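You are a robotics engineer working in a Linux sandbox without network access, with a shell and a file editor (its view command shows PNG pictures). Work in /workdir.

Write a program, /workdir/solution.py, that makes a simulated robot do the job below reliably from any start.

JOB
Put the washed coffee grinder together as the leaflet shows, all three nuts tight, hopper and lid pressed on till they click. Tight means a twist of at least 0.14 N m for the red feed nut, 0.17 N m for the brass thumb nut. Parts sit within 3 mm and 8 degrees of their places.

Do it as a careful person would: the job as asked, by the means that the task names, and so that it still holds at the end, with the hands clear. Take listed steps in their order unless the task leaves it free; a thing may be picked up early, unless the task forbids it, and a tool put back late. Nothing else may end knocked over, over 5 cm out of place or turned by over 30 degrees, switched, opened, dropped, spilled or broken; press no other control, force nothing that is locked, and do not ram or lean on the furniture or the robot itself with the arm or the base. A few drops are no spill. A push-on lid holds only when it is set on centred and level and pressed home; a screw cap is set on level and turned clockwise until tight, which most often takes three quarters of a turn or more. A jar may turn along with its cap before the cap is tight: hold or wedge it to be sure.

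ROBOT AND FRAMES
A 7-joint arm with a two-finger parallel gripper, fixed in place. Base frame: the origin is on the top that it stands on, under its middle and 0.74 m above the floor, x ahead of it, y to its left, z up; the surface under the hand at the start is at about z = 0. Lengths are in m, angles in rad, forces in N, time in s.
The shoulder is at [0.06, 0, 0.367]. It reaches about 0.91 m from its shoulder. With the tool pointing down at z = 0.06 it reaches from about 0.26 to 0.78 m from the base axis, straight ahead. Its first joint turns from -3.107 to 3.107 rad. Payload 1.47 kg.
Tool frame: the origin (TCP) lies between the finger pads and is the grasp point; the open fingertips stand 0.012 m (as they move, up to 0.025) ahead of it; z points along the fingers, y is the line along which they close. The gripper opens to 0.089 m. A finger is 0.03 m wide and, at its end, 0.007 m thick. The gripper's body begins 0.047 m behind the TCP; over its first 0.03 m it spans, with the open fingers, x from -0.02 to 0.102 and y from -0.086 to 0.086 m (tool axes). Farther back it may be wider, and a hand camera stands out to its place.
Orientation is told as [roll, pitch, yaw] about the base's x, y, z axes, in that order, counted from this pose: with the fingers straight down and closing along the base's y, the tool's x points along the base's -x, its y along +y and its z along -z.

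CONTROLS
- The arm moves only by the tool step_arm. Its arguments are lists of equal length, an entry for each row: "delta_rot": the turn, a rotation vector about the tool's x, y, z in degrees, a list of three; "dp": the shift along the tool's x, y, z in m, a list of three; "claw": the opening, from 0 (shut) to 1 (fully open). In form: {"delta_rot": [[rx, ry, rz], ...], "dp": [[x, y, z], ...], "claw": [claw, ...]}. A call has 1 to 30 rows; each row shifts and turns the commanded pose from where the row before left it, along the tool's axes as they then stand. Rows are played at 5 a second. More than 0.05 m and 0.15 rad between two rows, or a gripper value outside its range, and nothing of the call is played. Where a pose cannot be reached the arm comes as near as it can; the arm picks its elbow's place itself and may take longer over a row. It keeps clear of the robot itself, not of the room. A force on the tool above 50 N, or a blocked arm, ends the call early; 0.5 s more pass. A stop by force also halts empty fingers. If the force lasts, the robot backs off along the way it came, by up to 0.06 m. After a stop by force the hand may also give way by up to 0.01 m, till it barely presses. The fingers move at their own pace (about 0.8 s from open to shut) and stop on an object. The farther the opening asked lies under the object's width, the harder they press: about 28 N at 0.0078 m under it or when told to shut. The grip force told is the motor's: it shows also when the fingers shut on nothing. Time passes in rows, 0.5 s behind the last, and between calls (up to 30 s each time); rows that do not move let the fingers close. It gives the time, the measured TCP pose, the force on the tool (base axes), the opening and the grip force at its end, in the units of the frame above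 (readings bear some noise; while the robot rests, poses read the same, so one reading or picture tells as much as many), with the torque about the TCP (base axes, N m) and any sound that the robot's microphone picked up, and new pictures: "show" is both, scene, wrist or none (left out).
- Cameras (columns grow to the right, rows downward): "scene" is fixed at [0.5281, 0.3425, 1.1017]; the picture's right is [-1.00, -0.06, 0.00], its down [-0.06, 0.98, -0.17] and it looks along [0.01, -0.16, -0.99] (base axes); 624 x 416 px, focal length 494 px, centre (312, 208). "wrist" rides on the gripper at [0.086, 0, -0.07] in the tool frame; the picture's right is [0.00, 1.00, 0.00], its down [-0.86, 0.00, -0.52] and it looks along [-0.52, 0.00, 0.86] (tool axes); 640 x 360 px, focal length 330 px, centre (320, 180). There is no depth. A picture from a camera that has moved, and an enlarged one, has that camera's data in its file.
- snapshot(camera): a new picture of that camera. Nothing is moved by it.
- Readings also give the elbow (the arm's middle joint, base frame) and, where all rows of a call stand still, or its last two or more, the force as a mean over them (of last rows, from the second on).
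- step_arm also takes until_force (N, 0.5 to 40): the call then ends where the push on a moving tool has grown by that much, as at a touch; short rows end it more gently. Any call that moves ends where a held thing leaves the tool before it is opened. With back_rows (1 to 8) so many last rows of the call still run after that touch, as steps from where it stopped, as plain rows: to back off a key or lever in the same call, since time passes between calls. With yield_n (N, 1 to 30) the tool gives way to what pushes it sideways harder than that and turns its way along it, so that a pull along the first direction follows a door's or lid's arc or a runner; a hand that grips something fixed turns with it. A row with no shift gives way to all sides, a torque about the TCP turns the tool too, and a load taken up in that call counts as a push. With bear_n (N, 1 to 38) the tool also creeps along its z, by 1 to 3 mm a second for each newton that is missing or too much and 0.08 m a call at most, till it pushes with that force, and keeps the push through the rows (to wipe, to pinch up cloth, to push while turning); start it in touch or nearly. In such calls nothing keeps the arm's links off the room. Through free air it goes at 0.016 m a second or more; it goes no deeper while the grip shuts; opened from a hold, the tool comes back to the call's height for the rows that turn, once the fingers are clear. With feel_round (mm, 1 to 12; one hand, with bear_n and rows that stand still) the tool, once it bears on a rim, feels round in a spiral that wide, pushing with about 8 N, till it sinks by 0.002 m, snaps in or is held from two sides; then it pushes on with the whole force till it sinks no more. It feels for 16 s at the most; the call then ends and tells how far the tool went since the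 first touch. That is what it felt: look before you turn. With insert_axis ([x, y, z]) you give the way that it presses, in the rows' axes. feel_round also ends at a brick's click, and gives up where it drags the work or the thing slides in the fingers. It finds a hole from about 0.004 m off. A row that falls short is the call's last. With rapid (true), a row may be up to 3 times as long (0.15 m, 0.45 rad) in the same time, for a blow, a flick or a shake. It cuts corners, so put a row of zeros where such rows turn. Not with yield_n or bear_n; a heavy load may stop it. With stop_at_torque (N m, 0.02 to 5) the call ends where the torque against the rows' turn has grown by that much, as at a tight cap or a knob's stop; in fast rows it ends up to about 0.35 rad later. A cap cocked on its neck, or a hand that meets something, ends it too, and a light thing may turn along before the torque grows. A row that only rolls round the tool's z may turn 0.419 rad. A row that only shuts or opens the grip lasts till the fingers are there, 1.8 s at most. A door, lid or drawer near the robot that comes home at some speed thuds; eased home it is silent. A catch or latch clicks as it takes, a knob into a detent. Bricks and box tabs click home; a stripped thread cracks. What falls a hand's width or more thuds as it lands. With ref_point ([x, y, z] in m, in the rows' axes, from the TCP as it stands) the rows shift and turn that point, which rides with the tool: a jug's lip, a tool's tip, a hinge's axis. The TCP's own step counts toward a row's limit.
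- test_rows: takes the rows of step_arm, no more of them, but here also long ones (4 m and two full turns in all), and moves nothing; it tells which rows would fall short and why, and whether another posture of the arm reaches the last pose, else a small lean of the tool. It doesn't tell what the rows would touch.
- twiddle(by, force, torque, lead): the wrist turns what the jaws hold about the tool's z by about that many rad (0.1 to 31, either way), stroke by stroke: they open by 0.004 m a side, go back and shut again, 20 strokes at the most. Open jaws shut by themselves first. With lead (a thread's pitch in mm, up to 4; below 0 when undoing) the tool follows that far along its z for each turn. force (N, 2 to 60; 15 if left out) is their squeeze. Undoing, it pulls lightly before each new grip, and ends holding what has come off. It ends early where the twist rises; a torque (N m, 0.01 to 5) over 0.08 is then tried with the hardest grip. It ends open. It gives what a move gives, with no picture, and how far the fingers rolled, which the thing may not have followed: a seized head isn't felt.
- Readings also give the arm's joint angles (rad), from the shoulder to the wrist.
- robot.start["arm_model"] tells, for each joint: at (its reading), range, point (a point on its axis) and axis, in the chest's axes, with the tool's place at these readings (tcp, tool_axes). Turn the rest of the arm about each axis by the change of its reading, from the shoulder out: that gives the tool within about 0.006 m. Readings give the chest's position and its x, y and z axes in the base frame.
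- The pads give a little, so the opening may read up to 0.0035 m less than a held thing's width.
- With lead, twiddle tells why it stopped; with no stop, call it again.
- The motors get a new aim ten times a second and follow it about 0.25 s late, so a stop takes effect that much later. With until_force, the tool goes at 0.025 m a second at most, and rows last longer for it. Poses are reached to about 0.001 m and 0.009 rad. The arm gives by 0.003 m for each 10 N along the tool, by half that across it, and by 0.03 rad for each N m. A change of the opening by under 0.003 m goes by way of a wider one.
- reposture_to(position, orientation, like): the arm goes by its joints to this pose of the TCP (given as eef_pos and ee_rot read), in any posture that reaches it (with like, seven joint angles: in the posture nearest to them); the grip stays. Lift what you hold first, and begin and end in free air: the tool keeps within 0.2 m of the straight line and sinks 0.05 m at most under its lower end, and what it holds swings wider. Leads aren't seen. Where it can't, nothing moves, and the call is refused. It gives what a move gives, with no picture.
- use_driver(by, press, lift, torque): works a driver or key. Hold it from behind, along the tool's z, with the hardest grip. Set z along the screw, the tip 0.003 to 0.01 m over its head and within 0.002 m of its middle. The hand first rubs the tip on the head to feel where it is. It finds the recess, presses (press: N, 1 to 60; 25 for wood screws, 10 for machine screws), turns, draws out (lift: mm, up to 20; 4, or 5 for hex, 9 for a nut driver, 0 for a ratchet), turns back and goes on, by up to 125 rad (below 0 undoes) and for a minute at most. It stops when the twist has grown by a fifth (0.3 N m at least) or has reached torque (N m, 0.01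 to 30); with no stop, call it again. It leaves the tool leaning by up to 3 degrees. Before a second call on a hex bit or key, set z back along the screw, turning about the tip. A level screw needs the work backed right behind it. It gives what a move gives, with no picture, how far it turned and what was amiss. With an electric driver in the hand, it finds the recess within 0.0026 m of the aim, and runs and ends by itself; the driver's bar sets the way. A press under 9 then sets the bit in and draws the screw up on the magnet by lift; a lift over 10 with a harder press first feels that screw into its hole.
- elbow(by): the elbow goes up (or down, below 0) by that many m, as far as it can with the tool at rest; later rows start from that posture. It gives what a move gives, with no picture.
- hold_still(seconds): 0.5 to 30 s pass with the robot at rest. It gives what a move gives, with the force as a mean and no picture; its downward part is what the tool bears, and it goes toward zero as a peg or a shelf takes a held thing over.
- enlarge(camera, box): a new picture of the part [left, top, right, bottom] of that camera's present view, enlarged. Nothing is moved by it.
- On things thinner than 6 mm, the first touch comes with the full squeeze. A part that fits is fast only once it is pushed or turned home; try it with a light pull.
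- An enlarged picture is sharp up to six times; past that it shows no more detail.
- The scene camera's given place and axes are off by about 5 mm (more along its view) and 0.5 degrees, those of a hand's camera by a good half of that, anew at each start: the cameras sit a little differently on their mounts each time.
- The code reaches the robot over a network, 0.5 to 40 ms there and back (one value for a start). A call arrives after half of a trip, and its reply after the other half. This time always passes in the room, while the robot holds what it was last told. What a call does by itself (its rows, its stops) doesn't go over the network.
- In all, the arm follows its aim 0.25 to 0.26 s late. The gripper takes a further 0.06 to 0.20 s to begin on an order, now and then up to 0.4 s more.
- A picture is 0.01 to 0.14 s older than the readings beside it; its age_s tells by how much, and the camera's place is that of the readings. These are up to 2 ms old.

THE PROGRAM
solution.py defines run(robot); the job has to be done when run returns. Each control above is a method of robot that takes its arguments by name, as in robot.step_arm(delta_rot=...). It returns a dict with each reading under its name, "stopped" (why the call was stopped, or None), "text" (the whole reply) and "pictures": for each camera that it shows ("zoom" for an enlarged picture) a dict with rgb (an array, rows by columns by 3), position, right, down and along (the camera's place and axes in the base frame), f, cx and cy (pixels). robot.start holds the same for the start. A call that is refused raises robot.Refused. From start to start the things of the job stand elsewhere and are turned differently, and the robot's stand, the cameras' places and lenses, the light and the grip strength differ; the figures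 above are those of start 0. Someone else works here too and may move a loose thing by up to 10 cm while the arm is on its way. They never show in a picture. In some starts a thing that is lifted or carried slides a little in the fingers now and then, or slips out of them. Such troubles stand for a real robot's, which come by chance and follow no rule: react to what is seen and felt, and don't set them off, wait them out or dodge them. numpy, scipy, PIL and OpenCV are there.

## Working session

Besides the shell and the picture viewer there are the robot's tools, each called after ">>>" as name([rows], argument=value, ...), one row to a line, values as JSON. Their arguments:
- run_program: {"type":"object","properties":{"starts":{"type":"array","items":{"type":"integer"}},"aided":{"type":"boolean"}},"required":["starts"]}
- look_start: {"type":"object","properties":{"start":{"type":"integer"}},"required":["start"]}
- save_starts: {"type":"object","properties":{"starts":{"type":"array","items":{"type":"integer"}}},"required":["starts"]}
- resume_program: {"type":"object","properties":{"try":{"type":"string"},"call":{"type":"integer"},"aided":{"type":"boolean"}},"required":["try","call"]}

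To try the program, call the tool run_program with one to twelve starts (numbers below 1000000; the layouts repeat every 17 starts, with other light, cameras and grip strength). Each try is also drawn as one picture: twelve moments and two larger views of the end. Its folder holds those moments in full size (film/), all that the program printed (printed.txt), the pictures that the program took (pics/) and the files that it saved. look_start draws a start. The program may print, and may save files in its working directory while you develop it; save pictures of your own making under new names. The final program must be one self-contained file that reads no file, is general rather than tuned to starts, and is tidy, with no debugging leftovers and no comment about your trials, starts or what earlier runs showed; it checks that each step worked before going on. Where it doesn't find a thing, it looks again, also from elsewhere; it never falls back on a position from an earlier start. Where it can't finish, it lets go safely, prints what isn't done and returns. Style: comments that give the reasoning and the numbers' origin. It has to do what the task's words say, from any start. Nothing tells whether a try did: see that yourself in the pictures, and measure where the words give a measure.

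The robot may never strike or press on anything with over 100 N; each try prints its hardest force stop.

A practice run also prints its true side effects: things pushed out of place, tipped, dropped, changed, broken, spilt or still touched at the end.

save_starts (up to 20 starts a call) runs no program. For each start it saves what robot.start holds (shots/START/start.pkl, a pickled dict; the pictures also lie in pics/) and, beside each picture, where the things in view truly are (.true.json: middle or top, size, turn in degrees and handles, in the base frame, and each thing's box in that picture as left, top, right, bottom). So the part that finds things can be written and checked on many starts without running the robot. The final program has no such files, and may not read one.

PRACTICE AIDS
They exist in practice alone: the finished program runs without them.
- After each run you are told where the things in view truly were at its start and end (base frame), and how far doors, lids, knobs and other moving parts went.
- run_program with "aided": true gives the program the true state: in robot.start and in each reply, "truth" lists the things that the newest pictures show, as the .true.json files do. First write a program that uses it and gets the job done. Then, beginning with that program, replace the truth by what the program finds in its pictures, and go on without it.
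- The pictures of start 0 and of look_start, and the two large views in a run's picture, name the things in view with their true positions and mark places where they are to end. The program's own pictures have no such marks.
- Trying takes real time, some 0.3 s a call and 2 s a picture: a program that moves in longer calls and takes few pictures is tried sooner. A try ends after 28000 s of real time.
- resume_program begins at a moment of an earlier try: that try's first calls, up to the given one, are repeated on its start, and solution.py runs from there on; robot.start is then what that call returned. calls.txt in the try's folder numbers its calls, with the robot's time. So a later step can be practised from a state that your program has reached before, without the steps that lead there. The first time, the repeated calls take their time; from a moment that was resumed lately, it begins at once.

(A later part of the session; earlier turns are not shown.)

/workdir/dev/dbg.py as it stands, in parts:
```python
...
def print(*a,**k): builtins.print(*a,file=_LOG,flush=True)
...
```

```bash
cd /workdir; cat src/j_build.py
```

```text
# ----------------------------------------------------------------- taking

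HOVER = 0.092  # lifts a part 20 mm over the tallest other one
SPARE, LOOSE = 12 * MM, 6 * MM  # how much wider than a part the fingers take it, and leave it
SQUEEZE = 12 * MM  # asked under its width: the full grip, and a loss shows in the opening
LEANS = np.arange(-7, 12) / 10  # beyond these the hand's casing or its camera meets the table


def spare_for(thing):
    """On the grinder there is no more room to take a part than there was to leave it."""
    return LOOSE if thing.points()[:, 2].min() > 0.02 else SPARE


def grasp_on(thing, grip, way, lean):
    """The tool pose at which the fingers close on the part, and the part as it
    will then lie in them; None if they cannot hold it that way."""
    shape, T = thing.kind.shape, thing.pose
    closing = T[:3, :3] @ [np.sin(way), -np.cos(way), 0]
    if abs(closing[2]) > 0.55:
        return None
    R = hand((0, 0, 0), np.arctan2(closing[1], closing[0]) + QUARTER, lean)[:3, :3]
    # The fingers' lowest edge goes below the spot where the pads bear.
    spot = apply(T, (0, 0, grip.bears))
    floor = apply(T, shape.points)[:, 2].min()
    below = grip.bears - grip.tips if stands(T) else min(8 * MM, spot[2] - floor - 1.5 * MM)
    # Leaning, that edge is a corner, and the spot lies on the pad's diagonal.
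    sine, cosine = abs(np.sin(lean)), np.cos(lean)
    inward = min(15 * MM, below / (sine + cosine)) if lean else 0
    back = (below - inward * sine) / cosine
    on_pad = np.array([np.sign(lean) * (inward - 15 * MM), 0, tip_reach(grip.width) - back])
    grasp = pose(spot - R @ on_pad, R)
    # The pads square the part up as they close.
    square = pose(spot) @ pose(axes=rot(np.cross(closing, R[:, 1]))) @ pose(-spot)
    return grasp, Thing(thing.kind, inv(grasp) @ square @ T, grip)


def hover_over(grasp):
    """Where the hand comes from: along its fingers, but at most 30 degrees aslant."""
    aside = grasp[:3, 2] * [1, 1, 0]
    slant = min(np.arcsin(norm(aside)), 0.5)
    return shifted(grasp, HOVER * (UP - np.tan(slant) * aside / max(norm(aside), 1e-9)))


def in_the_way(held, grasp):
    """Whether some other bit of the part meets the hand as that comes down."""
    points, grip = apply(held.pose, held.kind.shape.points), held.grip
    body = hand_balls(grip.width)
    body = body[body[:, 3] > 12 * MM]
    for share in (0, 0.1, 0.25):
        x, y, z = (points - share * (inv(grasp) @ hover_over(grasp))[:3, 3]).T
        between = (np.abs(x) < 15.5 * MM) & (z < tip_reach(grip.width))
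        # The links close in 45 mm behind the fingertips.
        if (between & ((np.abs(y) > grip.width / 2 + 1.5 * MM) | (z < -0.025))).any():
            return True
    return (np.linalg.norm(points[:, None] - body[:, :3], axis=2) < body[:, 3]).any()


def room_for(grasp, held, spare, blocks):
    """The least gap as the hand comes in, and as it goes out with the part."""
    way = straight(hover_over(grasp), grasp, 0.012)
    gap = clearance(way, hand_balls(held.grip.width + spare), blocks)
    if apart(way[0], grasp) < MM:
        return gap  # straight up, the part comes free of whatever it touches
    return min(gap, clearance(way[:-1], held.balls(), blocks) + 2 * MM)


def landings(held):
    """The leans of the hand at which it can set the part on the table, best
    first, as (the tilt in which the part comes to rest, its topple, lean)."""
    shape = held.kind.shape
    axis = held.pose[:3, 2]
    leans = wrap(np.arctan2(axis[0], -axis[2]) + np.arange(-90, 90) * WHOLE / 180)
    ups = np.c_[np.sin(leans), 0 * leans, -np.cos(leans)]
    lowest = (ups @ apply(held.pose, shape.points).T).min(1)
    height = ups @ apply(held.pose, shape.weight) - lowest
    # Let go, it turns about the closing line till its weight is lowest.
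    rest = np.arange(180)
    for _ in range(90):
        beside = (rest[:, None] + [0, -1, 1, -2, 2]) % 180
        rest = beside[np.arange(180), height[beside].argmin(1)]
    tilt = np.arccos(np.clip(ups @ axis, -1, 1))[rest]
    if held.kind.shape in REVERSIBLE:
        tilt = np.minimum(tilt, HALF - tilt)
    balls = hand_balls(held.grip.width + SPARE)
    room = (ups @ balls[:, :3].T - balls[:, 3] - 4 * MM * (balls[:, 3] > 0)).min(1) - lowest
    # Not within 10 degrees of toppling the other way.
    sure = (rest == np.roll(rest, 5)) & (rest == np.roll(rest, -5))
    return sorted((round(tilt[k], 1), abs(wrap(leans[k] - leans[rest[k]])), leans[k])
                  for k in np.flatnonzero(sure & (room > 0.5 * MM) & (np.abs(leans) < 1.25)))


class Handling(Workplace):
    """Takes parts up and sets them down."""

    def best_placing(self, held, seat, *gone, least=0.5 * MM):
        """Of the turns that the part may have on its seat, the one that leaves the
        hand the most room, as a pose on the base; None if none leaves the least."""
        kind, options = held.kind, []
        balls, blocks = hand_balls(held.grip.width + LOOSE), self.blocks(*gone)
        for turn in np.arange(0, WHOLE - 1e-6, kind.period or WHOLE / 24):
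            place = seat @ flat(0, 0, turn)
            goal = self.base @ place @ inv(held.pose)
            path = [goal] + straight(goal, shifted(goal, UP * (kind.entry + 0.025)), 0.015)
            gap, twist = clearance(path, balls, blocks), abs(stance(goal)[3])
            if gap > least and twist < MAX_TWIST:
                options.append((twist * MM - min(gap, 0.008), place, path))
        options.sort(key=lambda option: option[0])
        return next((place for _, place, path in options if self.reaches(path)), None)

    def grasps(self, thing, seat, *gone):
        """Grasps that have room, as (tool pose, part in hand, prospect). First
        come those from which the part can go on its seat (prospect -1), then
        those that can set it down most nearly upright (prospect: its tilt then).
        Things named as gone are left out of the reckoning."""
        kind, blocks, ranked = thing.kind, self.blocks(thing, *gone), {}
        upright, spare = stands(thing.pose), spare_for(thing)
        for (n, grip), lean in itertools.product(enumerate(kind.grips), LEANS):
            for way in grip.ways:
                found = grasp_on(thing, grip, way, lean)
                if found is None or abs(stance(found[0])[3]) > MAX_TWIST:
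                    continue
                if upright:
                    tilt, cost = 0, n + abs(np.sin(way)) * (grip.ways is ASKEW)
                else:
                    tilt, topple, _ = (landings(found[1]) + [(HALF, HALF, 0)])[0]
                    off_level = abs(thing.pose[2, :2] @ [np.sin(way), -np.cos(way)])
                    cost = 4 * topple + 8 * round(off_level, 1)
                cost = round(cost + abs(lean), 1)
                ranked.setdefault((tilt, cost), []).append(found)
                if upright and n == 0 and abs(lean) < 0.65:
                    ranked.setdefault((-1, cost), []).append(found)
        for (prospect, _), group in sorted(ranked.items()):
            options = []
            for grasp, held in group:
                balls = hand_balls(held.grip.width + spare)
                body = balls[balls[:, 3] > 0]
                gap = room_for(grasp, held, spare, blocks)
                over_table = (apply(grasp, body[:, :3])[:, 2] - body[:, 3]).min()
                if gap > (spare - LOOSE) / 2 and over_table > 4 * MM:
                    options.append((abs(stance(grasp)[3]) * MM - min(gap, 0.015), grasp, held))
            for _, grasp, held in sorted(options, key=lambda option: option[0]):
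                way = straight(grasp, hover_over(grasp)) + [shifted(hover_over(grasp), 0.04 * UP)]
                if (self.reaches([grasp] + way) and not in_the_way(held, grasp)
                        and (prospect >= 0 or self.best_placing(held, seat, thing) is not None)):
                    yield grasp, held, prospect

    def best_grasp(self, thing, seat, *gone):
        for grasp, held, prospect in itertools.islice(self.grasps(thing, seat, *gone), 60):
            if self.can_go(hover_over(grasp), *straight(hover_over(grasp), grasp)):
                return grasp, held, prospect
        return None

    def measure(self, thing):
        """The standing part's pose from a close picture; tells whether it is there."""
        shape, period = thing.kind.shape, thing.kind.period
        pictures = [self.eyes.hand_view(thing.points())]
        give, others = [2 * MM, 2 * MM, 0, 0, 0, 0.15 * (period > 0)], self.standing(thing)
        # From afar, the chute looks much the same turned about.
        ways = [thing.pose] + [thing.pose @ flat(0, 0, HALF)] * (shape is CHUTE)
        for steps in (np.zeros(1), np.arange(-9, 10, 3) * MM):
            guesses = [shifted(T, (x, y, 0)) for T in ways for x in steps for y in steps]
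            T, share = best_fit(shape, guesses, pictures, give, blockers=others, reach=2.5 * MM)
            if share > 0.8:
                break
        # A square hole or a lug is too small to be sure of from afar.
        turns = np.arange(0, period, 0.2) if shape in (SWEEPER, CONE, RING_BURR) else [0]
        thing.pose, share = best_fit(shape, [T @ flat(0, 0, turn) for turn in turns], pictures,
                                     give, blockers=others, reach=MM)
        thing.measured = share > SURE
        return thing.measured

    def give_up_on(self, thing, why):
        """Forgets a part's pose, all but where to start looking."""
        self.loose.remove(thing)
        self.lost[thing.kind] = thing.pose[:3, 3]
        raise Trouble(why)

    def approach(self, thing, seat):
        """Brings the hand over the part and checks it there. Returns the grasp
        as best_grasp does, or None if there is no room for one."""
        kind = thing.kind
        for _ in range(5):
            found = self.best_grasp(thing, seat)
            if found is None:
                return None
            grasp, held, prospect = found
            self.arm.opening = held.grip.width + spare_for(thing)
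            self.go(hover_over(grasp), then=grasp)
            if not thing.on_table():
                return found  # it has just been examined
            before = thing.pose
            self.take_in(self.eyes.hand_view(), within=(before, 0.16))
            if apart(thing.pose, before) > 0.01:
                continue
            if not self.measure(thing):
                self.give_up_on(thing, "it is no longer where it was")
            # The same grasp again, on the part as it really stands.
            turn = wrap(yaw_of(thing.pose) - yaw_of(before), kind.period) if kind.period else 0
            follows = turn * (held.grip.ways is not ANY_WAY)
            grasp = pose(thing.pose[:3, 3]) @ flat(0, 0, follows) @ pose(-before[:3, 3]) @ grasp
            held.pose = inv(grasp) @ thing.pose
            if (room_for(grasp, held, SPARE, self.blocks(thing)) > 2 * MM and abs(follows) < 0.15
                    and (prospect >= 0 or self.best_placing(held, seat, thing) is not None)):
                return grasp, held, prospect
        raise Trouble("it keeps turning up elsewhere")

    def pick(self, thing, grasp, held):
        arm, hover = self.arm, hover_over(grasp)
        arm.move(hover)
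        if not arm.move(shifted(grasp, 3 * MM * UP), step=5 * MM, until_force=6):
            arm.move(hover, step=0.02)
            self.give_up_on(thing, "the fingers met something on the way down")
        arm.move(grasp)
        arm.settle(grasp)
        held.pose = shifted(held.pose, (inv(arm.tool) @ grasp)[:3, 3] * [1, 0, 1])
        arm.grip(held.grip.width - SQUEEZE)
        if not self.holds(held):
            arm.rest()  # the fingers may be late
        if not self.holds(held):
            arm.grip(held.grip.width + spare_for(thing))
            arm.move(hover, step=0.02)
            self.give_up_on(thing, "the fingers did not close on it")
        self.loose.remove(thing)
        self.held = held
        if thing.on_table():
            # While it still stands there, its height is known: a picture does the rest.
            T, share = self.fit_in_hand(self.see_in_hand(), [np.eye(4)], 0.7 * MM, 0.1 * MM, 0.005)
            held.pose = T if share > SURE else held.pose
        arm.move(hover, step=0.02)
        self.feel_grip()

    def holds(self, held):
        # The pads give by up to 3.5 mm.
        return -5 * MM < self.arm.width - held.grip.width < 3 * MM

    def feel_grip(self):
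        if not self.holds(self.held):
            raise Slipped("the fingers no longer hold it")

    def see_in_hand(self):
        picture = self.eyes.hand_view(apply(self.arm.tool, self.held.points()))
        self.feel_grip()
        return picture

    def fit_in_hand(self, picture, slides, level, down, swing):
        """The held part's pose in the tool, and the share of its edges found.
        The slides to start from and the gives are about the middle of the pads:
        level along them, straight down, and turning between them."""
        held, tool = self.held, picture.tool
        upright = rot([0, -stance(tool)[5], 0])
        pads = tool @ pose((0, 0, tip_reach(held.grip.width) - 7 * MM), upright)
        guesses = [pads @ S @ inv(pads) @ tool @ held.pose for S in slides]
        give = [level, 0.3 * MM, down, 0.005, swing, 0.05 * (held.kind.period > 0)]
        T, _ = best_fit(held.kind.shape, guesses, [picture], give, frame=pads)
        T, share, _ = fit(held.kind.shape, T, [picture], give, pads, reach=MM)
        return inv(tool) @ T, share

    def look_in_hand(self):
        """Measures how the part lies in the fingers; tells whether that worked."""
        picture = self.see_in_hand()
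        T, share = self.fit_in_hand(picture, [np.eye(4)], 0.5 * MM, 0.2 * MM, 0.005)
        if share < 0.65 or not close(T, self.held.pose, 0.6 * MM, 0.03):
            # It has slid or swung. The camera looks 31 degrees aslant and can hardly
            # tell a slide down from one along the pads, but down is the likelier.
            slides = [pose((x * MM, 0, z * MM), rot([0, swing, 0])) for x, z, swing in
                      itertools.product((0, -3, 3), (2, 0, 4.5, 7), (0, -0.15, 0.15))]
            slid, more = self.fit_in_hand(picture, slides, MM, 2.5 * MM, 0.05)
            if more > share - 0.02:
                T, share = slid, more
        if share > 0.5:
            self.held.pose = T
        return share > 0.5

    def release(self, by):
        self.arm.grip(self.held.grip.width + by)
        thing, self.held = self.held, None
        return thing

    def landing_poses(self):
        """Tool poses that set the held part on a free spot, best first, each
        with the part as it then rests, if it does not topple."""
        held, blocks, ground = self.held, self.blocks(), self.ground()
        shape, balls = held.kind.shape, hand_balls(held.grip.width + SPARE)
        room = np.min([b.distance(ground + UP * min(0.066, b.frame[2, 3])) for b in blocks], 0)
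        room -= shape.radius
        # Best is a roomy spot close by, at a radius where the hand can lean any way.
        radius = np.hypot(*(ground - SHOULDER)[:, :2].T)
        cost = (0.15 * np.linalg.norm(ground - self.arm.tool[:3, 3], axis=1)
                - np.minimum(room, 0.07) + np.maximum(np.abs(radius - 0.46) - 0.16, 0))
        spots = []
        for k in np.argsort(cost):
            if room[k] > 0.015 and all(norm(ground[k] - other) > 0.05 for other in spots):
                spots.append(ground[k])
        options = landings(held)
        for _, topple, lean in options[:1] + options[2::3]:
            for spot, twist in itertools.product(spots[:20], (0, 0.8, -0.8, 1.5, -1.5, 2.2, -2.2)):
                T = hand((0, 0, 0), stance(pose(spot, HAND_DOWN))[0] + twist, lean) @ held.pose
                T = set_on(shape, shifted(T, spot - apply(T, shape.weight)), 0)
                goal = T @ inv(held.pose)
                way = [shifted(goal, z * UP) for z in np.linspace(0, HOVER, 4)]
                if clearance(way, balls, blocks) > 8 * MM and self.reaches(way):
                    yield goal, Thing(held.kind, T) if topple < 0.05 else None

    def set_down(self, seat):
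        """Sets the held part down as nearly upright as the hand can, and so that
        the next grasp gets further with it."""
        arm = self.arm
        self.look_in_hand()
        for n, (goal, thing) in enumerate(itertools.islice(self.landing_poses(), 80)):
            if thing is not None and n < 40:
                prospect = next(self.grasps(thing, seat), (0, 0, HALF))[2]
                if prospect > tilt_of(thing.pose) - 0.3:
                    continue
            if self.can_go(shifted(goal, HOVER * UP), goal):
                break
        else:
            raise Trouble("there is no free spot to set it on")
        self.go(shifted(goal, HOVER * UP), then=goal)
        self.feel_grip()
        self.put_down(goal[2, 3], steady=thing is not None)

    def put_down(self, z, steady):
        """Lowers the hand till the part touches, at about that height, and lets go."""
        arm = self.arm
        arm.lower(z - 4 * MM, force=4, step=4 * MM)
        T = arm.tool @ self.held.pose
        kind = self.release(SPARE).kind
        steady = steady and stands(T) and abs(T[2, 3]) < 5 * MM
        T = flat(*T[:2, 3], yaw_of(T)) if steady else T
        self.loose.append(Thing(kind, T, doubt=not steady))
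        arm.move(shifted(arm.aim, HOVER * UP), step=0.02)

    def make_room(self, thing, seat):
        """Moves aside the neighbour that keeps the hand from the part."""
        for other in sorted(self.loose, key=lambda t: apart(t.pose, thing.pose))[1:4]:
            if self.best_grasp(thing, seat, other) is not None:
                found = self.approach(other, other.kind.seats[0])
                if found is not None:
                    self.pick(other, *found[:2])
                    return self.set_down(other.kind.seats[0])
        raise Trouble("the hand cannot get at it")

    def fetch(self, kind, seat):
        """Ends with a part of that kind in a grip that will do for fitting it."""
        for _ in range(8):
            # Of two, the one nearer the base is best taken while the grinder is lower.
            thing = min((t for t in self.loose if t.kind is kind), default=None,
                        key=lambda t: apart(t.pose, self.base)) or self.look_for(kind)
            if thing.doubt:
                self.loose.remove(thing)
                self.lost[kind] = thing.pose[:3, 3]
                self.examine(kind, thing.pose)
                continue
            found = self.approach(thing, seat)
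            if found is None:
                self.make_room(thing, seat)
                continue
            grasp, held, prospect = found
            self.pick(thing, grasp, held)
            if prospect < 0:
                return
            self.set_down(seat)
        raise Trouble("no grip on it will do for fitting it")
```

```bash
cd /workdir; cat src/k_fit.py; cat src/c_parts.py
```

```text
# ---------------------------------------------------------------- fitting

PITCH = 1.25  # mm; the threads are M8
THREAD = 7.5 * MM  # how high over its seat a nut rests on its thread's start
TIGHT = 0.22  # N m: the 0.14 and 0.17 asked for, and the wrist's noise of 0.02 on top
SEATED = 2 * MM  # the job allows 3 mm, and a picture tells a height to about 1 mm
ATTEMPTS = 10
# Radii and angles of a spiral with 0.6 mm between its steps and between its
# turns, which is less than the holes' play, out to 2.6 mm.
SPIRAL = [(0.6 * MM * np.sqrt(k / np.pi), 2 * np.sqrt(k * np.pi)) for k in range(60)]
GIVE = 0.15 * MM  # by which the arm yields sideways to each newton


def excess(kind, T, place):
    """How much higher a part stands anywhere than it may till it is screwed or pressed home."""
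    allowed = SEATED + THREAD * (kind.shape in THREADED) + 3 * MM * (kind.shape in CLICKING)
    return apply(T - place, kind.shape.points)[:, 2].max() - allowed


class Assembly(Handling):
    """Fits the parts one by one."""

    def goal_for(self, place, over=0.0):
        """The tool pose that has the held part that high over its place."""
        return shifted(self.base @ place @ inv(self.held.pose), UP * over)

    def placing(self, seat):
        # The grasp was chosen with room to spare, but no part lies quite as planned.
        place = self.best_placing(self.held, seat, least=-0.5 * MM)
        if place is None:
            raise Trouble("it cannot go on from this grip")
        return place

    def bring(self, seat):
        """Brings the held part just over its stud, shaft or socket. Returns its place."""
        kind, arm = self.held.kind, self.arm
        over = max(kind.entry + 0.025, BASE.height + 0.015 - seat[2, 3])
        place = self.placing(seat)
        self.go(self.goal_for(place, over), then=self.goal_for(place))
        if not self.base_stayed():
            self.measure_base()
            place = self.placing(seat)
            self.go(self.goal_for(place, over), then=self.goal_for(place))
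        arm.move(self.goal_for(place, kind.entry + 0.025), step=0.02)
        before = self.held.pose
        if not self.look_in_hand():
            raise Trouble("it does not lie in the fingers as it did")
        if not close(before, self.held.pose, 2 * MM, 0.04):
            place = self.placing(seat)
            self.go(self.goal_for(place, kind.entry + 0.025))
        arm.move(self.goal_for(place, kind.entry + 2 * MM), step=0.01)
        if not arm.settle(self.goal_for(place, kind.entry + 2 * MM)):
            raise Trouble("the hand does not come to rest over its place")
        return place

    def feel_for_hole(self):
        """Rubs the held part round in a spiral till it sinks; tells whether it did.
        The spiral gives way to side pushes of over 3 N, as 5 N shift the base."""
        arm, part = self.arm, self.arm.tool @ self.held.pose
        middle = pose(part[:3, 3] + (arm.aim - arm.tool)[:3, 3])
        grip, level = inv(middle) @ arm.aim, arm.tool[2, 3]
        for radius, angle in SPIRAL:
            # A part that is not round also rocks, by as much at 70 mm from its axis.
            rock = radius / 0.07 * np.sin(1.7 * angle) * (self.held.kind.period > 0)
            goal = middle @ flat(radius * np.cos(angle), radius * np.sin(angle), rock) @ grip
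            arm.play([at_height(goal, arm.tool[2, 3] - 2.2 * MM)] * 3)  # some 5 N
            push, twist = arm.force * [1, 1, 0], arm.torque[2]
            if arm.tool[2, 3] < level - 1.2 * MM:  # a rim gives by 0.5 mm at the most
                arm.move(shifted(arm.aim, GIVE * push))
                return True
            middle = shifted(middle, 1.5 * GIVE * push * max(1 - 3 / max(norm(push), 1e-6), 0))
            middle = middle @ flat(0, 0, 0.05 * (twist - np.clip(twist, -0.15, 0.15)))
        arm.move(at_height(middle @ grip, level))
        return False

    def slide_on(self, place):
        """Lowers the held part with a light push, to its place, its thread or its
        catch. The studs have a shoulder to stick on, besides their ends. Tells
        whether it went on freely."""
        arm, shape = self.arm, self.held.kind.shape
        goal = self.goal_for(place, THREAD * (shape in THREADED))[2, 3]
        if shape is LID:
            # Its tapered plug falls into place from here, with no push on the hopper.
            arm.lower(goal + 2.5 * MM, force=2, step=MM)
            return True
        # The plate is only 1.2 mm high in the middle while one end rests on a shoulder.
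        enough = {PLATE: 0.6 * MM, HOPPER: 4 * MM}.get(shape, 1.5 * MM)
        for attempt in range(8):
            arm.lower(goal - 4 * MM, force=6)
            self.feel_grip()
            short = arm.tool[2, 3] - goal
            if short < enough:
                return attempt == 0
            if not self.feel_for_hole():
                break
        # Up to 7 mm may be a slide in the fingers; the picture afterwards tells.
        if short > 7 * MM:
            raise Trouble("it sticks %.0f mm short of its place" % (short / MM))
        return False

    def press_home(self):
        """Presses the hopper's rim or the lid's knob with the fingertips till it
        clicks, or with 25 N. Let go, the part is free to snap down."""
        arm, part = self.arm, self.fitted[-1]
        opening = 46 * MM * (part.kind.shape is HOPPER)  # the tips are 7 mm thick
        top = part.kind.shape.height + tip_reach(opening)
        touch = hand(apply(self.base @ part.pose, (0, 0, top)), stance(self.base)[0])
        over, near = shifted(touch, 0.025 * UP), shifted(touch, 6 * MM * UP)
        arm.grip(opening)
        self.go(over)
        arm.move(near, step=5 * MM)
        arm.settle(near)
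        snaps = arm.heard.count("snap")
        arm.lower(touch[2, 3] - 0.01, force=1.5, step=0.5 * MM)
        # 3 N sideways on the knob pop the hopper's catch. Held back, the tool creeps
        # outward by 0.45 of that, so it is aimed inward and gives way to the rest.
        way, aims = -UP - 0.45 * rot(UP * stance(touch)[0])[:, 0], [arm.aim]
        while arm.heard.count("snap") == snaps and arm.force[2] < 25 and len(aims) < 40:
            aims.append(shifted(arm.aim, 0.6 * MM * way + GIVE * arm.force * [1, 1, 0]))
            arm.play(aims[-1:] * 3)
        arm.play(aims[::-1] + straight(aims[0], at_height(aims[0], over[2, 3])))

    def reseat_hopper(self):
        """A push on the lid does not latch the hopper under it, so that is lifted
        by its wall and set home anew. 24 mm over its foot, the fingertips leave
        the pads clear of the lid's rim."""
        arm, hopper = self.arm, self.fitted[-2]
        width = hopper.kind.grips[0].width
        over_foot = 24 * MM + tip_reach(width)
        grasp = hand(apply(self.base @ hopper.pose, (0, 0, over_foot)), stance(self.base)[0])
        over = shifted(grasp, HOVER * UP)
        arm.opening = width + SPARE
        self.go(over)
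        arm.settle(over)
        if not arm.lower(grasp[2, 3], force=3, step=4 * MM):
            arm.settle(grasp)
            arm.grip(width - SQUEEZE)
            arm.move(shifted(arm.aim, 0.02 * UP), step=4 * MM)
            arm.lower(grasp[2, 3] - 6 * MM, force=6)
            arm.grip(width + LOOSE)
        arm.move(at_height(arm.aim, over[2, 3]), step=0.02)

    def latch(self, shape):
        """Sees to it that the part's catch holds, and any under it."""
        needed = CLICKING.index(shape) + 1
        if self.arm.catches() < needed:
            self.press_home()
        if self.arm.catches() < needed and shape is LID:
            self.reseat_hopper()
        if self.arm.catches() < needed:
            raise Trouble("it has not clicked home")

    def see_on_seat(self, kind, place):
        """The pose of the part on its stud, shaft or socket, at whatever height;
        None if it is not there."""
        shape, goal = kind.shape, self.base @ place
        give = [0.5 * MM, 0.5 * MM, 1.5 * MM, 0.01, 0.01, 0.05 * (kind.period > 0)]
        pictures = [self.eyes.hand_view(apply(goal, shape.points))]
        guesses = [shifted(goal, UP * z * MM) for z in (0, 4, 8)]
        T, share = best_fit(shape, guesses, pictures, give, blockers=self.grinder())
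        if share < 0.65 or excess(kind, T, place) > 0:
            middle = apply(goal, shape.weight) + UP * kind.entry / 2
            pictures = self.close_ups(middle, max(shape.radius, (kind.entry + shape.height) / 2))
            guesses = [shifted(goal, UP * z) for z in np.arange(0, kind.entry, 3 * MM)]
            other, more = best_fit(shape, guesses, pictures, give, blockers=self.grinder())
            if more > SURE:
                return other
        return T if share > SURE else None

    def confirm(self, kind, place):
        """Notes the part as fitted if it is seen on its seat, its thread or its catch."""
        T = self.see_on_seat(kind, place)
        if T is None:
            self.measure_base()  # it may have been pushed
            T = self.see_on_seat(kind, place)
        if T is None:
            self.lost[kind] = (self.base @ place)[:3, 3]
            raise Trouble("it is not to be seen on its seat")
        if excess(kind, T, place) > 0:
            self.loose.append(Thing(kind, T))
            raise Trouble("it sits %.0f mm too high" % ((T - place)[2, 3] / MM))
        self.fitted.append(Thing(kind, at_height(place, T[2, 3])))

    def rise_over(self, kind, place):
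        """Straight up, till the fingertips are clear of the part and the studs."""
        top = max(place[2, 3] + kind.shape.height + THREAD, BASE.height * (kind.shape is SLEEVE))
        self.arm.move(at_height(self.arm.aim, top + 0.042), step=0.02)

    def put_on(self, kind, seat):
        self.fetch(kind, seat)
        place = self.bring(seat)
        freely = self.slide_on(place)
        self.release(LOOSE)
        self.rise_over(kind, place)
        self.confirm(kind, place)
        if not freely:
            self.measure_base()

    def recover(self, kind, seat):
        """After a trouble: gets the hand clear and empty, and finds what fell."""
        arm, held = self.arm, self.held
        if held is None:
            return
        where = arm.tool @ held.pose
        with contextlib.suppress(Slipped):
            arm.grip(held.grip.width - SQUEEZE)  # a stop may have halted the fingers
        if arm.width > arm.opening + 3 * MM:
            if apart(where, self.base) < 0.1:
                arm.move(at_height(arm.aim, max(arm.aim[2, 3], 0.2)), step=5 * MM, until_force=15)
            return self.set_down(held.kind.seats[0])
        self.held, self.lost[held.kind] = None, where[:3, 3]
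        if held.kind is kind and apart(where, self.base @ seat) < 0.03:
            self.confirm(kind, seat)  # it may have fallen into place
        else:
            self.look_for(held.kind)

    def screw_down(self, nut):
        """One go at a nut that sits on its thread. Tells whether the twist rose."""
        arm, grip, seat = self.arm, nut.kind.grips[0], nut.kind.seats[0]
        over_foot = grip.tips + tip_reach(grip.width)
        goal = hand(apply(self.base @ nut.pose, (0, 0, over_foot)), stance(self.base)[0])
        arm.opening = grip.width + SPARE
        self.go(shifted(goal, 0.025 * UP))
        arm.settle(shifted(goal, 0.025 * UP))
        if arm.lower(goal[2, 3], step=4 * MM):
            raise Trouble("the fingers met something on the way down")
        arm.settle(goal)
        joint = arm.joints[6]
        # The hand follows the thread whether the nut does or not, so it ends
        # before the fingertips reach what the nut sits on.
        while (left := arm.tool[2, 3] - (seat[2, 3] + over_foot - 3 * MM)) > 0.3 * MM:
            arm.special("twiddle", by=min(WHOLE * left / MM / PITCH, 30), torque=TIGHT, lead=PITCH)
            if arm.stopped or arm.reply["fingers rolled"] < 1:
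                break
        tight = "torque asked for" in arm.stopped
        arm.opening = arm.width
        self.rise_over(nut.kind, nut.pose)
        arm.unwind(joint)
        return tight

    def tighten(self):
        """Screws the last fitted nut down till it is tight on its seat. One that
        stays tight a little higher is taken, up to what the job allows."""
        for allowed in np.linspace(SEATED, 2.9 * MM, 4):
            nut = self.fitted[-1]
            seat = at_height(nut.pose, nut.kind.seats[0][2, 3])
            tight = self.screw_down(nut)
            self.fitted.pop()
            self.confirm(nut.kind, seat)
            if tight and self.fitted[-1].pose[2, 3] - seat[2, 3] < allowed:
                return
        raise Trouble("it does not get tight on its seat")

    def fit_part(self, kind, seat):
        count = len(self.fitted)
        for attempt in range(ATTEMPTS):
            try:
                if attempt:
                    self.recover(kind, seat)
                if len(self.fitted) == count:
                    self.put_on(kind, seat)
                if kind.shape in THREADED:
                    self.tighten()
                if kind.shape in CLICKING:
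                    self.latch(kind.shape)
                return
            except Trouble as trouble:
                print("%s: %s" % (kind.name, trouble))
        raise Trouble("the %s would not go on" % kind.name)

    def leave(self):
        """Lets go of anything held and takes the hand well clear."""
        try:
            if self.held:
                self.recover(self.held.kind, self.held.kind.seats[0])
        finally:
            if self.held:
                self.put_down(0, steady=False)  # on whatever is under it
            self.go(from_stance([stance(self.arm.aim)[0], 0.31, HIGH, 0, 0, 0]))


def run(robot):
    job = Assembly(robot)
    steps = [(kind, seat) for kind in STEPS for seat in kind.seats]
    try:
        job.unfold()
        job.survey()
        job.calibrate()
        while steps:
            job.fit_part(*steps[0])
            print("fitted: %s" % steps.pop(0)[0].name)
    except Trouble as trouble:
        print("stopped: %s" % trouble)
    try:
        job.leave()
    except Trouble as trouble:
        print("while leaving: %s" % trouble)
    if steps:
        print("not done: %s" % ", ".join(kind.name for kind, _ in steps))
    else:
        print("the grinder is assembled")
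# ------------------------------------------------------------------ parts
# Sizes are in mm, measured in close pictures from the hand camera. Each part's
# origin is under its axis, at its foot. The base's x runs through its studs,
# and its pocket is on the -y side.

def stud(x, top):
    return Lathe([(0, 68, 0), (3.92, 68, 0), (3.92, top - 1.2, 0), (3.0, top), (0, top)], x)


def tube(radius, bore, height, outer_chamfer, inner_chamfer):
    return Lathe([(bore, 0), (radius, 0), (radius, height - outer_chamfer),
                  (radius - outer_chamfer, height), (bore + inner_chamfer, height),
                  (bore, height - inner_chamfer, 0)])


def square_hole(height):
    return box(-4.85, 4.85, -4.85, 4.85, -1, height, cut=True)


def stud_holes(radius, height):
    return [Lathe([(0, 0), (radius, 0, 0), (radius, height), (0, height)], x, cut=True)
            for x in (-60, 60)]


def vane(turn):
    corners = np.array([(-23.9, -1, 0), (23.9, -1, 0), (23.9, 1, 0), (-23.9, 1, 0)])
    return Prism((corners @ rot(UP * turn).T)[:, :2], 1, 8.6)


BASE = Shape(
    box(-79.2, 79.2, -44.35, 54.1, 0, 65.2),  # as its rounded edges appear
    Lathe([(26.5, 68, 0), (29.9, 68, 0), (29.9, 81.4, 0), (29.5, 81.8), (26.5, 81.8)]),
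    stud(-60, 136.2), stud(60, 136.2), stud(0, 122.1), box(-4.43, 4.43, -4.43, 4.43, 68, 107.3),
    box(-17.7, 17.7, -57.8, -44, 34, 55.7), box(-12.55, 12.55, -54.6, -48.5, 36, 55.7, cut=True))
CHUTE_SIDE = [(18.25, 18), (18.25, 32.2), (-1.6, 32.2), (-19.6, 14.1), (-19.6, 0), (-13.7, 0),
              (4.3, 18)]
CHUTE = Shape(
    Prism(CHUTE_SIDE, 11.1, 13.8, along_x=True), Prism(CHUTE_SIDE, -13.8, -11.1, along_x=True),
    Prism([(18.25, 18), (18.25, 20.9), (2.4, 20.9), (-19.6, 0.3), (-13.7, 0), (4.3, 18)],
          -11.1, 11.1, along_x=True),
    box(-11.9, 11.9, 11.85, 16.7, 0, 19))
SWEEPER = Shape(Lathe([(0, 0), (24.7, 0), (24.7, 2.9), (10.5, 2.9), (10.5, 20), (0, 20)]),
                vane(np.pi / 4), vane(-np.pi / 4), square_hole(20))
CONE = Shape(Lathe([(0, 0), (15.25, 0), (15.25, 7.6), (9.7, 18), (0, 18)]), square_hole(18))
RED_NUT = Shape(tube(10.76, 4.3, 19, 0.9, 0.7))
SLEEVE = Shape(tube(8.93, 4.62, 20, 0.5, 0.4))
CARRIER = Shape(
    Lathe([(19.1, 0), (29.05, 0), (29.05, 21.9), (24.36, 21.9), (24.36, 11.4), (19.1, 11.4)]),
    box(-5.2, 5.2, 23, 35, 11.4, 21.9, cut=True), box(-5.2, 5.2, -35, -23, 11.4, 21.9, cut=True),
    box(27, 71.6, -11.8, 11.8, 7.9, 17.5), box(-71.6, -27, -11.8, 11.8, 7.9, 17.5),
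    *[Lathe([(0, 17.5, 0), (8.7, 17.5, 0), (8.7, 34), (0, 34)], x) for x in (-60, 60)],
    *stud_holes(4.67, 34))
RING_BURR = Shape(Lathe([(16, 0, 0), (22.45, 0), (22.45, 21.8), (18.9, 21.8), (13.9, 6)]),
                  box(-3.5, 3.5, 21, 28.1, 2.5, 8.8), box(-3.5, 3.5, -28.1, -21, 2.5, 8.8))
PLATE = Shape(
    Lathe([(17.3, 0), (29, 0), (29, 5), (21.4, 5), (21.4, 21.8), (17.9, 21.8), (17.3, 20.8, 0)]),
    box(27, 71.9, -11.9, 11.9, 0, 5.2), box(-71.9, -27, -11.9, 11.9, 0, 5.2),
    *stud_holes(4.53, 5.2))
BRASS_NUT = Shape(Lathe([(4.17, 0, 0), (8.5, 0), (8.5, 4.9, 0), (12.4, 4.9), (12.4, 15),
                         (11.4, 16), (4.97, 16), (4.17, 15.2, 0)]))
SCALE_RING = Shape(tube(28, 22.33, 13, 0.7, 1.1))
HOPPER = Shape(Lathe([(13.6, 0), (17, 0), (17, 10, 0), (22, 10), (22, 14), (28.1, 30, 0),
                      (28.1, 68), (25.1, 68), (25.1, 30, 0), (13.6, 14)]))
LID = Shape(Lathe([(0, 0), (23, 0), (24.5, 7.2, 0), (28.96, 7.2), (28.96, 11), (7.95, 12, 0),
                   (9.3, 24.2), (7.54, 26), (0, 26)]))
# The leaflet is a board that leans back by 30 degrees over a flat foot, its
# lower edge at -y. Only its face's edges show well.
LEAFLET = Shape(Prism([(-96.5, 1), (-94, 0), (56.5, 262), (54, 264)], -210, 210, along_x=True),
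                box(-210, 210, -94, 96.5, 0, 1))
FACE = np.array([(-210, -96.5, 1), (210, -96.5, 1), (210, 54, 264), (-210, 54, 264)])
LEAFLET.creases = np.vstack([line(a, b, 5) for a, b in zip(FACE, np.roll(FACE, 1, 0))])


ANY_WAY = np.arange(24) * WHOLE / 24
ACROSS, ALONG = np.array([0, HALF]), np.array([QUARTER, -QUARTER])
ASKEW = np.add.outer(ACROSS, [-0.55, -0.3, 0, 0.3, 0.55]).ravel()  # as far as the arms allow


class Grip:
    """One way to hold a part, in mm: how wide it is there, and how high over
    its foot the fingertips end and the pads bear. ways are the hand's
    headings, from the part's x."""

    def __init__(self, width, tips, bears, ways=ANY_WAY):
        self.width, self.tips, self.bears, self.ways = width * MM, tips * MM, bears * MM, ways


class Kind:
    """What there is to know about one kind of part; lengths are given in mm.

    core: the radius of its widest round patch, seen from above
    period: the turn after which it looks the same; 0 if it is round
    hue: log(red / blue) and log(red / green), less those of the table
    grips: the first is for fitting it, any others for fetching it
    seats: its places on the base, as (x, y, z of its foot)
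    entry: how high over its seat it meets its stud, shaft or socket
    lies: the other ways in which it can come to rest (those in which its centre
        of gravity is lowest), in degrees about its x, or about its x and y"""

    def __init__(self, name, shape, core, period, hue, grips=(), seats=(), entry=0, lies=()):
        self.name, self.shape, self.period, self.grips = name, shape, period, grips
        self.hue, self.core, self.entry = np.array(hue), core * MM, entry * MM
        self.seats = [pose(np.array(seat) * MM) for seat in seats]
        self.rests = [set_on(shape, pose(axes=rot(np.radians(np.r_[turn, 0, 0][:3]))), 0)
                      for turn in (0,) + tuple(lies)]


def set_on(shape, T, level):
    """The pose, raised or lowered till the shape touches that level."""
    return shifted(T, UP * (level - apply(T, shape.points)[:, 2].min()))


REVERSIBLE = (RED_NUT, SLEEVE, SCALE_RING)  # alike at both ends
THREADED, CLICKING = (RED_NUT, BRASS_NUT), (HOPPER, LID)
GRINDER = Kind("grinder base", BASE, 62, WHOLE, (0.3, 0.16))
STEPS = [  # in the leaflet's order
    Kind("grounds chute", CHUTE, 17, WHOLE, (0.23, 0.12),
         [Grip(27.6, 20, 27, ALONG), Grip(37, 2, 16, ACROSS)], [(0, -66, 38)], 18,
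         [135, -85, 180, (0, 90), (0, -90)]),
    Kind("grounds sweeper", SWEEPER, 25, QUARTER, (0.45, 0.2),
         [Grip(21, 10, 18), Grip(49.4, 1.5, 2)], [(0, 0, 70)], 52, [130, 180]),
    Kind("cone burr", CONE, 15, QUARTER, (0.05, 0.03),
         [Grip(30.5, 1.5, 6.5)], [(0, 0, 90)], 32, [118, 180, 90]),
    Kind("red feed nut", RED_NUT, 11, 0, (0.93, 0.7),
         [Grip(21.5, 4, 13)], [(0, 0, 108)], 14, [90]),
    Kind("spacer sleeve", SLEEVE, 9, 0, (0.21, 0.11),
         [Grip(17.9, 5, 14)], [(-60, 0, 70), (60, 0, 70)], 66, [90]),
    Kind("burr carrier", CARRIER, 29, HALF, (0.3, 0.13),
         [Grip(57.5, 6, 15, ASKEW)], [(0, 0, 82)], 46, [149, 180, 90]),
    Kind("ring burr", RING_BURR, 23, HALF, (0.1, 0.06),
         [Grip(45, 12, 19)], [(0, 0, 94)], 34, [180, (0, 90)]),
    Kind("throat plate", PLATE, 29, HALF, (0.3, 0.15),
         [Grip(42.8, 7, 16), Grip(58, 1.5, 3, ASKEW)], [(0, 0, 116)], 20, [180, 114]),
    Kind("brass thumb nut", BRASS_NUT, 12.4, 0, (1.2, 0.33),
         [Grip(24.8, 4, 12)], [(-60, 0, 121.5), (60, 0, 121.5)], 15, [180, 90, 51]),
    Kind("orange scale ring", SCALE_RING, 28, 0, (0.8, 0.38),
         [Grip(56, 2, 9)], [(0, 0, 121.5)], 17, [90]),
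    Kind("bean hopper", HOPPER, 28, 0, (0.45, 0.21),
         [Grip(56.2, 40, 54)], [(0, 0, 128.5)], 10, [73, 90, 180]),
    Kind("grinder lid", LID, 29, 0, (0.32, 0.16),
         [Grip(18.6, 13.5, 23), Grip(57.9, 3, 9)], [(0, 0, 189.5)], 7, [145, 180])]
```

```bash
cd /workdir; grep -n "" runs/035_start108/log.txt | sed -n '/cone burr: PRETEND/,/cannot get at it/p' | cut -c1-260 | tail -50; ls runs/035_start108 runs/035_start108/pics | head -120; cat dev/dbg.py
```

```text
74:cone burr: PRETEND too high
75:   recover t302 wall 290 #250 p [ 165.  -392.3  219. ] err [ 0.35 -0.19 -0.69] w 36.8 F [0.1 0.  0.6] tw 1.4 lean 0.0 q7 -1.4
76:   picked cone burr t318 wall 298 #261 p [ 147.5 -395.5  206.3] err [ 2.68 -0.22 -1.72] w 30.7 F [-0.5 -0.4 -1.1] tw 0.0 lean 0.0 q7 -0.0
77:   fit34 fit_base share 0.83 delta [0.06 0.27 0.  ] r[ 0.   -0.    0.02] 
78:   fit35 fit_in_hand share 0.76 delta [ 0.06  0.01 -0.07] r[-0.09 -0.08 -0.  ] 
79:   in hand True moved [ 0.07  0.07 -0.16] r[-0.19 -0.15 -0.16]
80:   over t326 [  0.73   0.66 125.04] r[-0.15 -0.25 -0.26] F [-0.5 -0.3 -1.5]
81:   lowered t331 [-0.35  0.12 90.14] r[-0.15 -0.25 -0.26] F [0.8 0.4 1.2]
82:   fit36 see_on_seat share 0.72 delta [-0.15 -0.47  0.32] r[-0.09  0.03 -0.02] 
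83:   put on t334 wall 312 #277 p [ 143.4 -397.8  157.3] err [-1.75 -2.6  -0.2 ] w 36.7 F [ 0.7 -0.1  0.4] tw 0.0 lean -0.0 q7 -0.0
84:fitted: cone burr
85:   fit37 measure share 1.00 delta [ 0.03  0.02 -0.  ] r[-0. -0. -0.] 
86:   fit38 measure share 1.00 delta [ 0. -0. -0.] r[-0. -0. -0.] 
87:   width 9.3 for 21.5
88:   width 9.3 for 21.5
89:red feed nut: the fingers did not close on it
90:   recover t360 wall 328 #294 p [ 328.2 -698.4  124.2] err [-1.5  -2.37 -0.91] w 33.3 F [ 0.4 -0.7 -0.5] tw -0.1 lean 0.5 q7 0.1
91:   swung to -0.50: -0.50 room 159 err [-0.3  0.2  0.2]
92:   fit39 examine share 0.95 delta [0.74 0.18 0.24] r[-1.44 -2.44 -9.47] tilt 3
93:red feed nut: the hand cannot get at it
runs/035_start108:
calls.txt
film
film.png
fit001.jpg
fit002.jpg
fit003.jpg
fit004.jpg
fit005.jpg
fit006.jpg
fit007.jpg
fit008.jpg
fit009.jpg
fit010.jpg
fit011.jpg
fit012.jpg
fit012b.jpg
fit013.jpg
fit014.jpg
fit015.jpg
fit016.jpg
fit017.jpg
fit018.jpg
fit019.jpg
fit020.jpg
fit021.jpg
fit022.jpg
fit022b.jpg
fit023.jpg
fit024.jpg
fit025.jpg
fit026.jpg
fit027.jpg
fit028.jpg
fit029.jpg
fit030.jpg
fit031.jpg
fit032.jpg
fit033.jpg
fit033b.jpg
fit034.jpg
fit035.jpg
fit036.jpg
fit037.jpg
fit038.jpg
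fit039.jpg
fit039b.jpg
log.txt
mask010.jpg
mask022.jpg
pics
printed.txt
solution.py

runs/035_start108/pics:
000_scene.json
000_scene.png
000_wrist.json
000_wrist.png
003_scene.json
003_scene.png
004_zoom.json
004_zoom.png
005_zoom.json
005_zoom.png
006_zoom.json
006_zoom.png
007_zoom.json
007_zoom.png
008_zoom.json
008_zoom.png
009_zoom.json
009_zoom.png
010_zoom.json
010_zoom.png
015_wrist.json
015_wrist.png
016_scene.json
016_scene.png
017_zoom.json
017_zoom.png
018_zoom.json
018_zoom.png
019_zoom.json
019_zoom.png
020_zoom.json
020_zoom.png
021_zoom.json
021_zoom.png
022_zoom.json
022_zoom.png
023_zoom.json
023_zoom.png
028_wrist.json
028_wrist.png
033_wrist.json
033_wrist.png
037_zoom.json
037_zoom.png
046_zoom.json
046_zoom.png
052_zoom.json
052_zoom.png
057_zoom.json
057_zoom.png
062_zoom.json
062_zoom.png
067_zoom.json
067_zoom.png
072_zoom.json
072_zoom.png
076_wrist.json
076_wrist.png
079_zoom.json
079_zoom.png
087_zoom.json
087_zoom.png
093_wrist.json
093_wrist.png
096_zoom.json

# ---- dev only
import pickle,time,os,sys,builtins
_LOG=open('log.txt','w'); _T0=time.time()
def print(*a,**k): builtins.print(*a,file=_LOG,flush=True)
np.set_printoptions(precision=2,suppress=True,linewidth=200,legacy="1.25")
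_fit=fit; _best=best_fit; _N=[0]; _Q=[0]
def P6(T): return '%s r%s'%(T[:3,3]*1e3,np.degrees(rotvec(T)))
def overlay(pic,shape,T,bl,name):
    im=cv2.resize(pic.rgb,None,fx=1.5,fy=1.5,interpolation=cv2.INTER_CUBIC); im=(255*(im/255.)**0.75).astype('u1')
    _,uv,_=pic.trace(T,unblocked_edges(shape,T,pic.eye,[*bl,*pic.in_front]))
    for u in (uv+.5)*1.5-.5: cv2.circle(im,(int(u[0]*16),int(u[1]*16)),12,(0,255,0),-1,cv2.LINE_AA,4)
    cv2.imwrite(name,im[...,::-1],[1,88])
def _rep(who,shape,T,r,pictures,frame,blockers):
    _N[0]+=1; d=inv(frame if frame is not None else pose(T[:3,3])); D=d@r[0]@inv(T)@inv(d)
    print('   fit%d %s share %.2f delta %s'%(_N[0],who,r[1],P6(D)), 'tilt %.0f'%np.degrees(tilt_of(r[0])) if who=='examine' else '')
    for k,p in enumerate(pictures[-2:] if who in('examine','see_on_seat') else pictures[-1:]): overlay(p,shape,r[0],blockers,'fit%03d%s.jpg'%(_N[0],'b'*k))
def fit(shape,T,pictures,give,frame=None,blockers=(),*a,**k):
    r=_fit(shape,T,pictures,give,frame,blockers,*a,**k)
    who=sys._getframe(1).f_code.co_name
    if who not in('try_kind','find_leaflet','<genexpr>','measure','fit_mount'): _rep(who,shape,T,r,pictures,frame,blockers)
    return r
def best_fit(shape,guesses,pictures,give,**o):
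    r=_best(shape,guesses,pictures,give,**o)
    if pictures and sys._getframe(1).f_code.co_name!='fit_in_hand': _rep(sys._getframe(1).f_code.co_name,shape,guesses[0],r,pictures,o.get('frame'),o.get('blockers',()))
    return r
def st(a,tag=''):
    print('  ',tag,'t%.0f'%a.reply['time_s'],'wall %.0f'%(time.time()-_T0),'#%d'%NCALL[0],'p',a.tool[:3,3]*1e3,'err',(a.tool-a.aim)[:3,3]*1e3,'w %.1f'%(a.width*1e3),'F',np.array(a.reply['force']),'tw %.1f lean %.1f q7 %.1f'%(stance(a.tool)[3],stance(a.tool)[5],a.joints[6]))
_note=Arm.note
KNOWN={'time_s','eef_pos','ee_rot','force','wrist_torque','width','gripper_force','joint angles','elbow','chest position','chest axes','stopped','text','pictures','truth','arm_model'}
NCALL=[0]
def note(self,r):
    x={k:v for k,v in r.items() if k not in KNOWN and 'mean' not in k and 'joints allow' not in k and 'stopped in' not in k}
    if (r.get('stopped') and 'as much as was asked' not in r['stopped']) or x: print('     > t%.1f'%r['time_s'],'z %.1f'%(r['eef_pos'][2]*1e3),'w %.1f'%(r['width']*1e3),(r.get('stopped') or '').replace('the force on the tool changed by as much as was asked; the commanded pose now lies on the row\'s line, as far along as the tool got','touch'),x or '')
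    return _note(self,r)
Arm.note=note
class Counted:
    def __init__(s,r): s._r=r
    def __getattr__(s,n):
        v=getattr(s._r,n)
        if n in('start','Refused'): return v
        def f(**k): NCALL[0]+=1; return v(**k)
        return f
def _wrap(cls,name,after):
    f=getattr(cls,name)
    def g(self,*a,**k):
        r=f(self,*a,**k); after(self,r,*a); return r
    setattr(cls,name,g)
def _part(j,tag):
    a=j.arm; print('   %s t%.0f'%(tag,a.reply['time_s']),P6(inv(j.base)@a.tool@j.held.pose),'F',np.array(a.reply['force']))
_wrap(Workplace,'survey',lambda j,r:(st(j.arm,'survey'),print('   base',P6(j.base),'parts',len(j.loose))))
_wrap(Workplace,'calibrate',lambda j,r:(st(j.arm,'calibrated'),print('   base',P6(j.base),'mount',P6(inv(j.eyes.told)@j.eyes.mount),j.eyes.scene_error*1e3)))
_lih=Handling.look_in_hand
def _l(self):
    b=self.held.pose; r=_lih(self); print('   in hand',r,'moved',P6(pose((self.held.pose-b)[:3,3],(self.held.pose@inv(b))[:3,:3]))); return r
Handling.look_in_hand=_l
_wrap(Handling,'pick',lambda j,r,*a:st(j.arm,'picked '+a[0].kind.name))
_wrap(Handling,'set_down',lambda j,r,*a:st(j.arm,'set down tilt %.0f'%np.degrees(tilt_of(j.loose[-1].pose))))
_wrap(Assembly,'bring',lambda j,r,*a:_part(j,'over'))
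_wrap(Assembly,'put_on',lambda j,r,*a:st(j.arm,'put on'))
_wrap(Assembly,'tighten',lambda j,r,*a:st(j.arm,'tight'))
_init=Workplace.__init__; JOB=[]
def _i(self,robot): _init(self,Counted(robot)); JOB.append(self)
Workplace.__init__=_i
_wrap(Arm,'lower',lambda a,r,*k:JOB[0].held and JOB[0].base is not None and apart(a.tool,JOB[0].base)<.12 and _part(JOB[0],'lowered'))
_rec=Assembly.recover
def _r(self,*a): st(self.arm,'recover'); return _rec(self,*a)
Assembly.recover=_r
_wrap(Assembly,'press_home',lambda j,r,*a:st(j.arm,'pressed'))
_wrap(Workplace,'measure_base',lambda j,r,*a:print('   base now',P6(j.base)))
_wrap(Arm,'swing_elbow',lambda a,r,s:print('   swung to %.2f: %.2f room %.0f'%(s,a.joints[2],1e3*JOB[0].arm_room([a.joints])),'err',(a.tool-_AIM[0])[:3,3]*1e3))
_se=Arm.swing_elbow; _AIM=[0]
def _s(a,s): _AIM[0]=a.aim; return _se(a,s)
Arm.swing_elbow=_s
_wrap(Workplace,'calibrate',lambda j,r:print('   wall',[(round(np.degrees(yaw_of(b.frame)),1),round(b.distance(np.zeros((1,3)))[0],3)) for b in j.walls()],'leaflet %.2f'%j.leaflet_score,P6(j.leaflet)))
_ffh=Assembly.feel_for_hole
def _f(self):
    a=self.arm; tr=[]; pl=a.play
    def play(*k,**o):
        r=pl(*k,**o); T=inv(self.base)@a.tool@self.held.pose; tr.append('(%.1f,%.1f,%.1f|%.0f,%.0f,%.0f|%.2f)'%(*T[:3,3]*1e3,*(self.base[:3,:3].T@a.force),a.torque[2])); return r
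    a.play=play
    try: r=_ffh(self)
    finally: del a.play
    print('   spiral',r,len(tr),' '.join(tr)); return r
Assembly.feel_for_hole=_f
_MIN=[1.0]; _n2=Arm.note
def note2(self,r):
    _n2(self,r)
    if JOB and JOB[0].leaflet is not None and len(JOB[0].table):
        room=JOB[0].arm_room([self.joints])
        if room<min(_MIN[0]-.003,.03): _MIN[0]=room; print('   ARM ROOM %.0f'%(room*1e3),'#%d'%NCALL[0],self.joints)
Arm.note=note2
_ma=Eyes.mask_arm
def _m(self,p):
    _ma(self,p); im=p.rgb.copy(); im[p.hidden>0,1]//=2; cv2.imwrite('mask%03d.jpg'%NCALL[0],cv2.resize(im,None,fx=.4,fy=.4,interpolation=cv2.INTER_AREA)[...,::-1])
Eyes.mask_arm=_m
_ti=Workplace.take_in
def _t(self,*a,**k):
    before={id(t):t.pose for t in self.loose}; r=_ti(self,*a,**k)
    for t in self.loose:
        if id(t) in before and apart(before[id(t)],t.pose)>.015: print('   MOVED',t.kind.name,before[id(t)][:2,3]*1e3,'->',t.pose[:2,3]*1e3,'#%d'%NCALL[0])
    return r
Workplace.take_in=_t
_ph=Assembly.press_home
def _p(self):
    a=self.arm; tr=[]; pl=a.play
    def play(*k,**o):
        h=a.heard; r=pl(*k,**o); T=inv(self.base)@a.tool; tr.append('(%.1f,%.1f,%.1f|%.1f,%.1f,%.1f%s)'%(*T[:3,3]*1e3,*(self.base[:3,:3].T@a.force),' '+a.heard if a.heard!=h else '')); return r
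    a.play=play
    try: _ph(self)
    finally: del a.play; print('   press',' '.join(tr[2:]))
Assembly.press_home=_p
_ho=Handling.holds
def _h(self,held):
    r=_ho(self,held)
    if not r: print('   width %.1f for %.1f'%(self.arm.width*1e3,held.grip.width*1e3))
    return r
Handling.holds=_h
_isat=Arm.is_at
def _ia(self,goal):
    r=_isat(self,goal)
    if not r: print('   OFF #%d'%NCALL[0],(self.tool-goal)[:3,3]*1e3,'%.3f'%norm(rotvec(inv(goal)@self.tool)),'F',self.force,self.joints)
    return r
Arm.is_at=_ia
```

```bash
cd /workdir; sed -n '285,310p' runs/035_start108/calls.txt | cut -c1-250
```

```text
285 350.0 s step_arm
286 350.7 s step_arm
287 351.4 s step_arm
288 352.4 s step_arm
289 353.1 s step_arm
290 353.8 s step_arm
291 355.5 s step_arm
292 356.6 s hold_still
293 358.3 s step_arm
294 360.0 s step_arm
295 360.3 s test_rows
296 362.1 s step_arm
297 363.1 s hold_still
298 363.1 s snapshot
299 364.2 s test_rows
300 366.2 s step_arm
301 367.3 s hold_still
302 367.3 s enlarge
303 368.2 s test_rows
304 369.6 s reposture_to
305 370.7 s reposture_to
306 374.2 s step_arm
307 375.3 s hold_still
308 375.3 s enlarge
309 409.8 s step_arm
```

```bash
cd /workdir; ls runs/035_start108/pics | tail -24; python3 - <<'E'
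import cv2,numpy as np,glob
fs=['runs/035_start108/fit038.jpg']+sorted(glob.glob('runs/035_start108/pics/*.png'))[-3:]
print(fs)
ims=[cv2.resize(cv2.imread(f),(640,400)) for f in fs]
cv2.imwrite('/tmp/a.png',np.vstack([np.hstack(ims[:2]),np.hstack(ims[2:])]))
E
sed -n '278,292p' runs/035_start108/calls.txt
```

```text
261_zoom.json
261_zoom.png
272_zoom.json
272_zoom.png
276_zoom.json
276_zoom.png
283_zoom.json
283_zoom.png
298_wrist.json
298_wrist.png
301_zoom.json
301_zoom.png
312_zoom.json
312_zoom.png
316_wrist.json
316_wrist.png
318_zoom.json
318_zoom.png
334_wrist.json
334_wrist.png
338_zoom.json
338_zoom.png
345_zoom.json
345_zoom.png
['runs/035_start108/fit038.jpg', 'runs/035_start108/pics/334_wrist.png', 'runs/035_start108/pics/338_zoom.png', 'runs/035_start108/pics/345_zoom.png']
278 338.1 s test_rows
279 341.7 s step_arm
280 342.8 s hold_still
281 342.8 s snapshot
282 344.2 s hold_still
283 344.3 s enlarge
284 345.2 s step_arm
285 350.0 s step_arm
286 350.7 s step_arm
287 351.4 s step_arm
288 352.4 s step_arm
289 353.1 s step_arm
290 353.8 s step_arm
291 355.5 s step_arm
292 356.6 s hold_still
```

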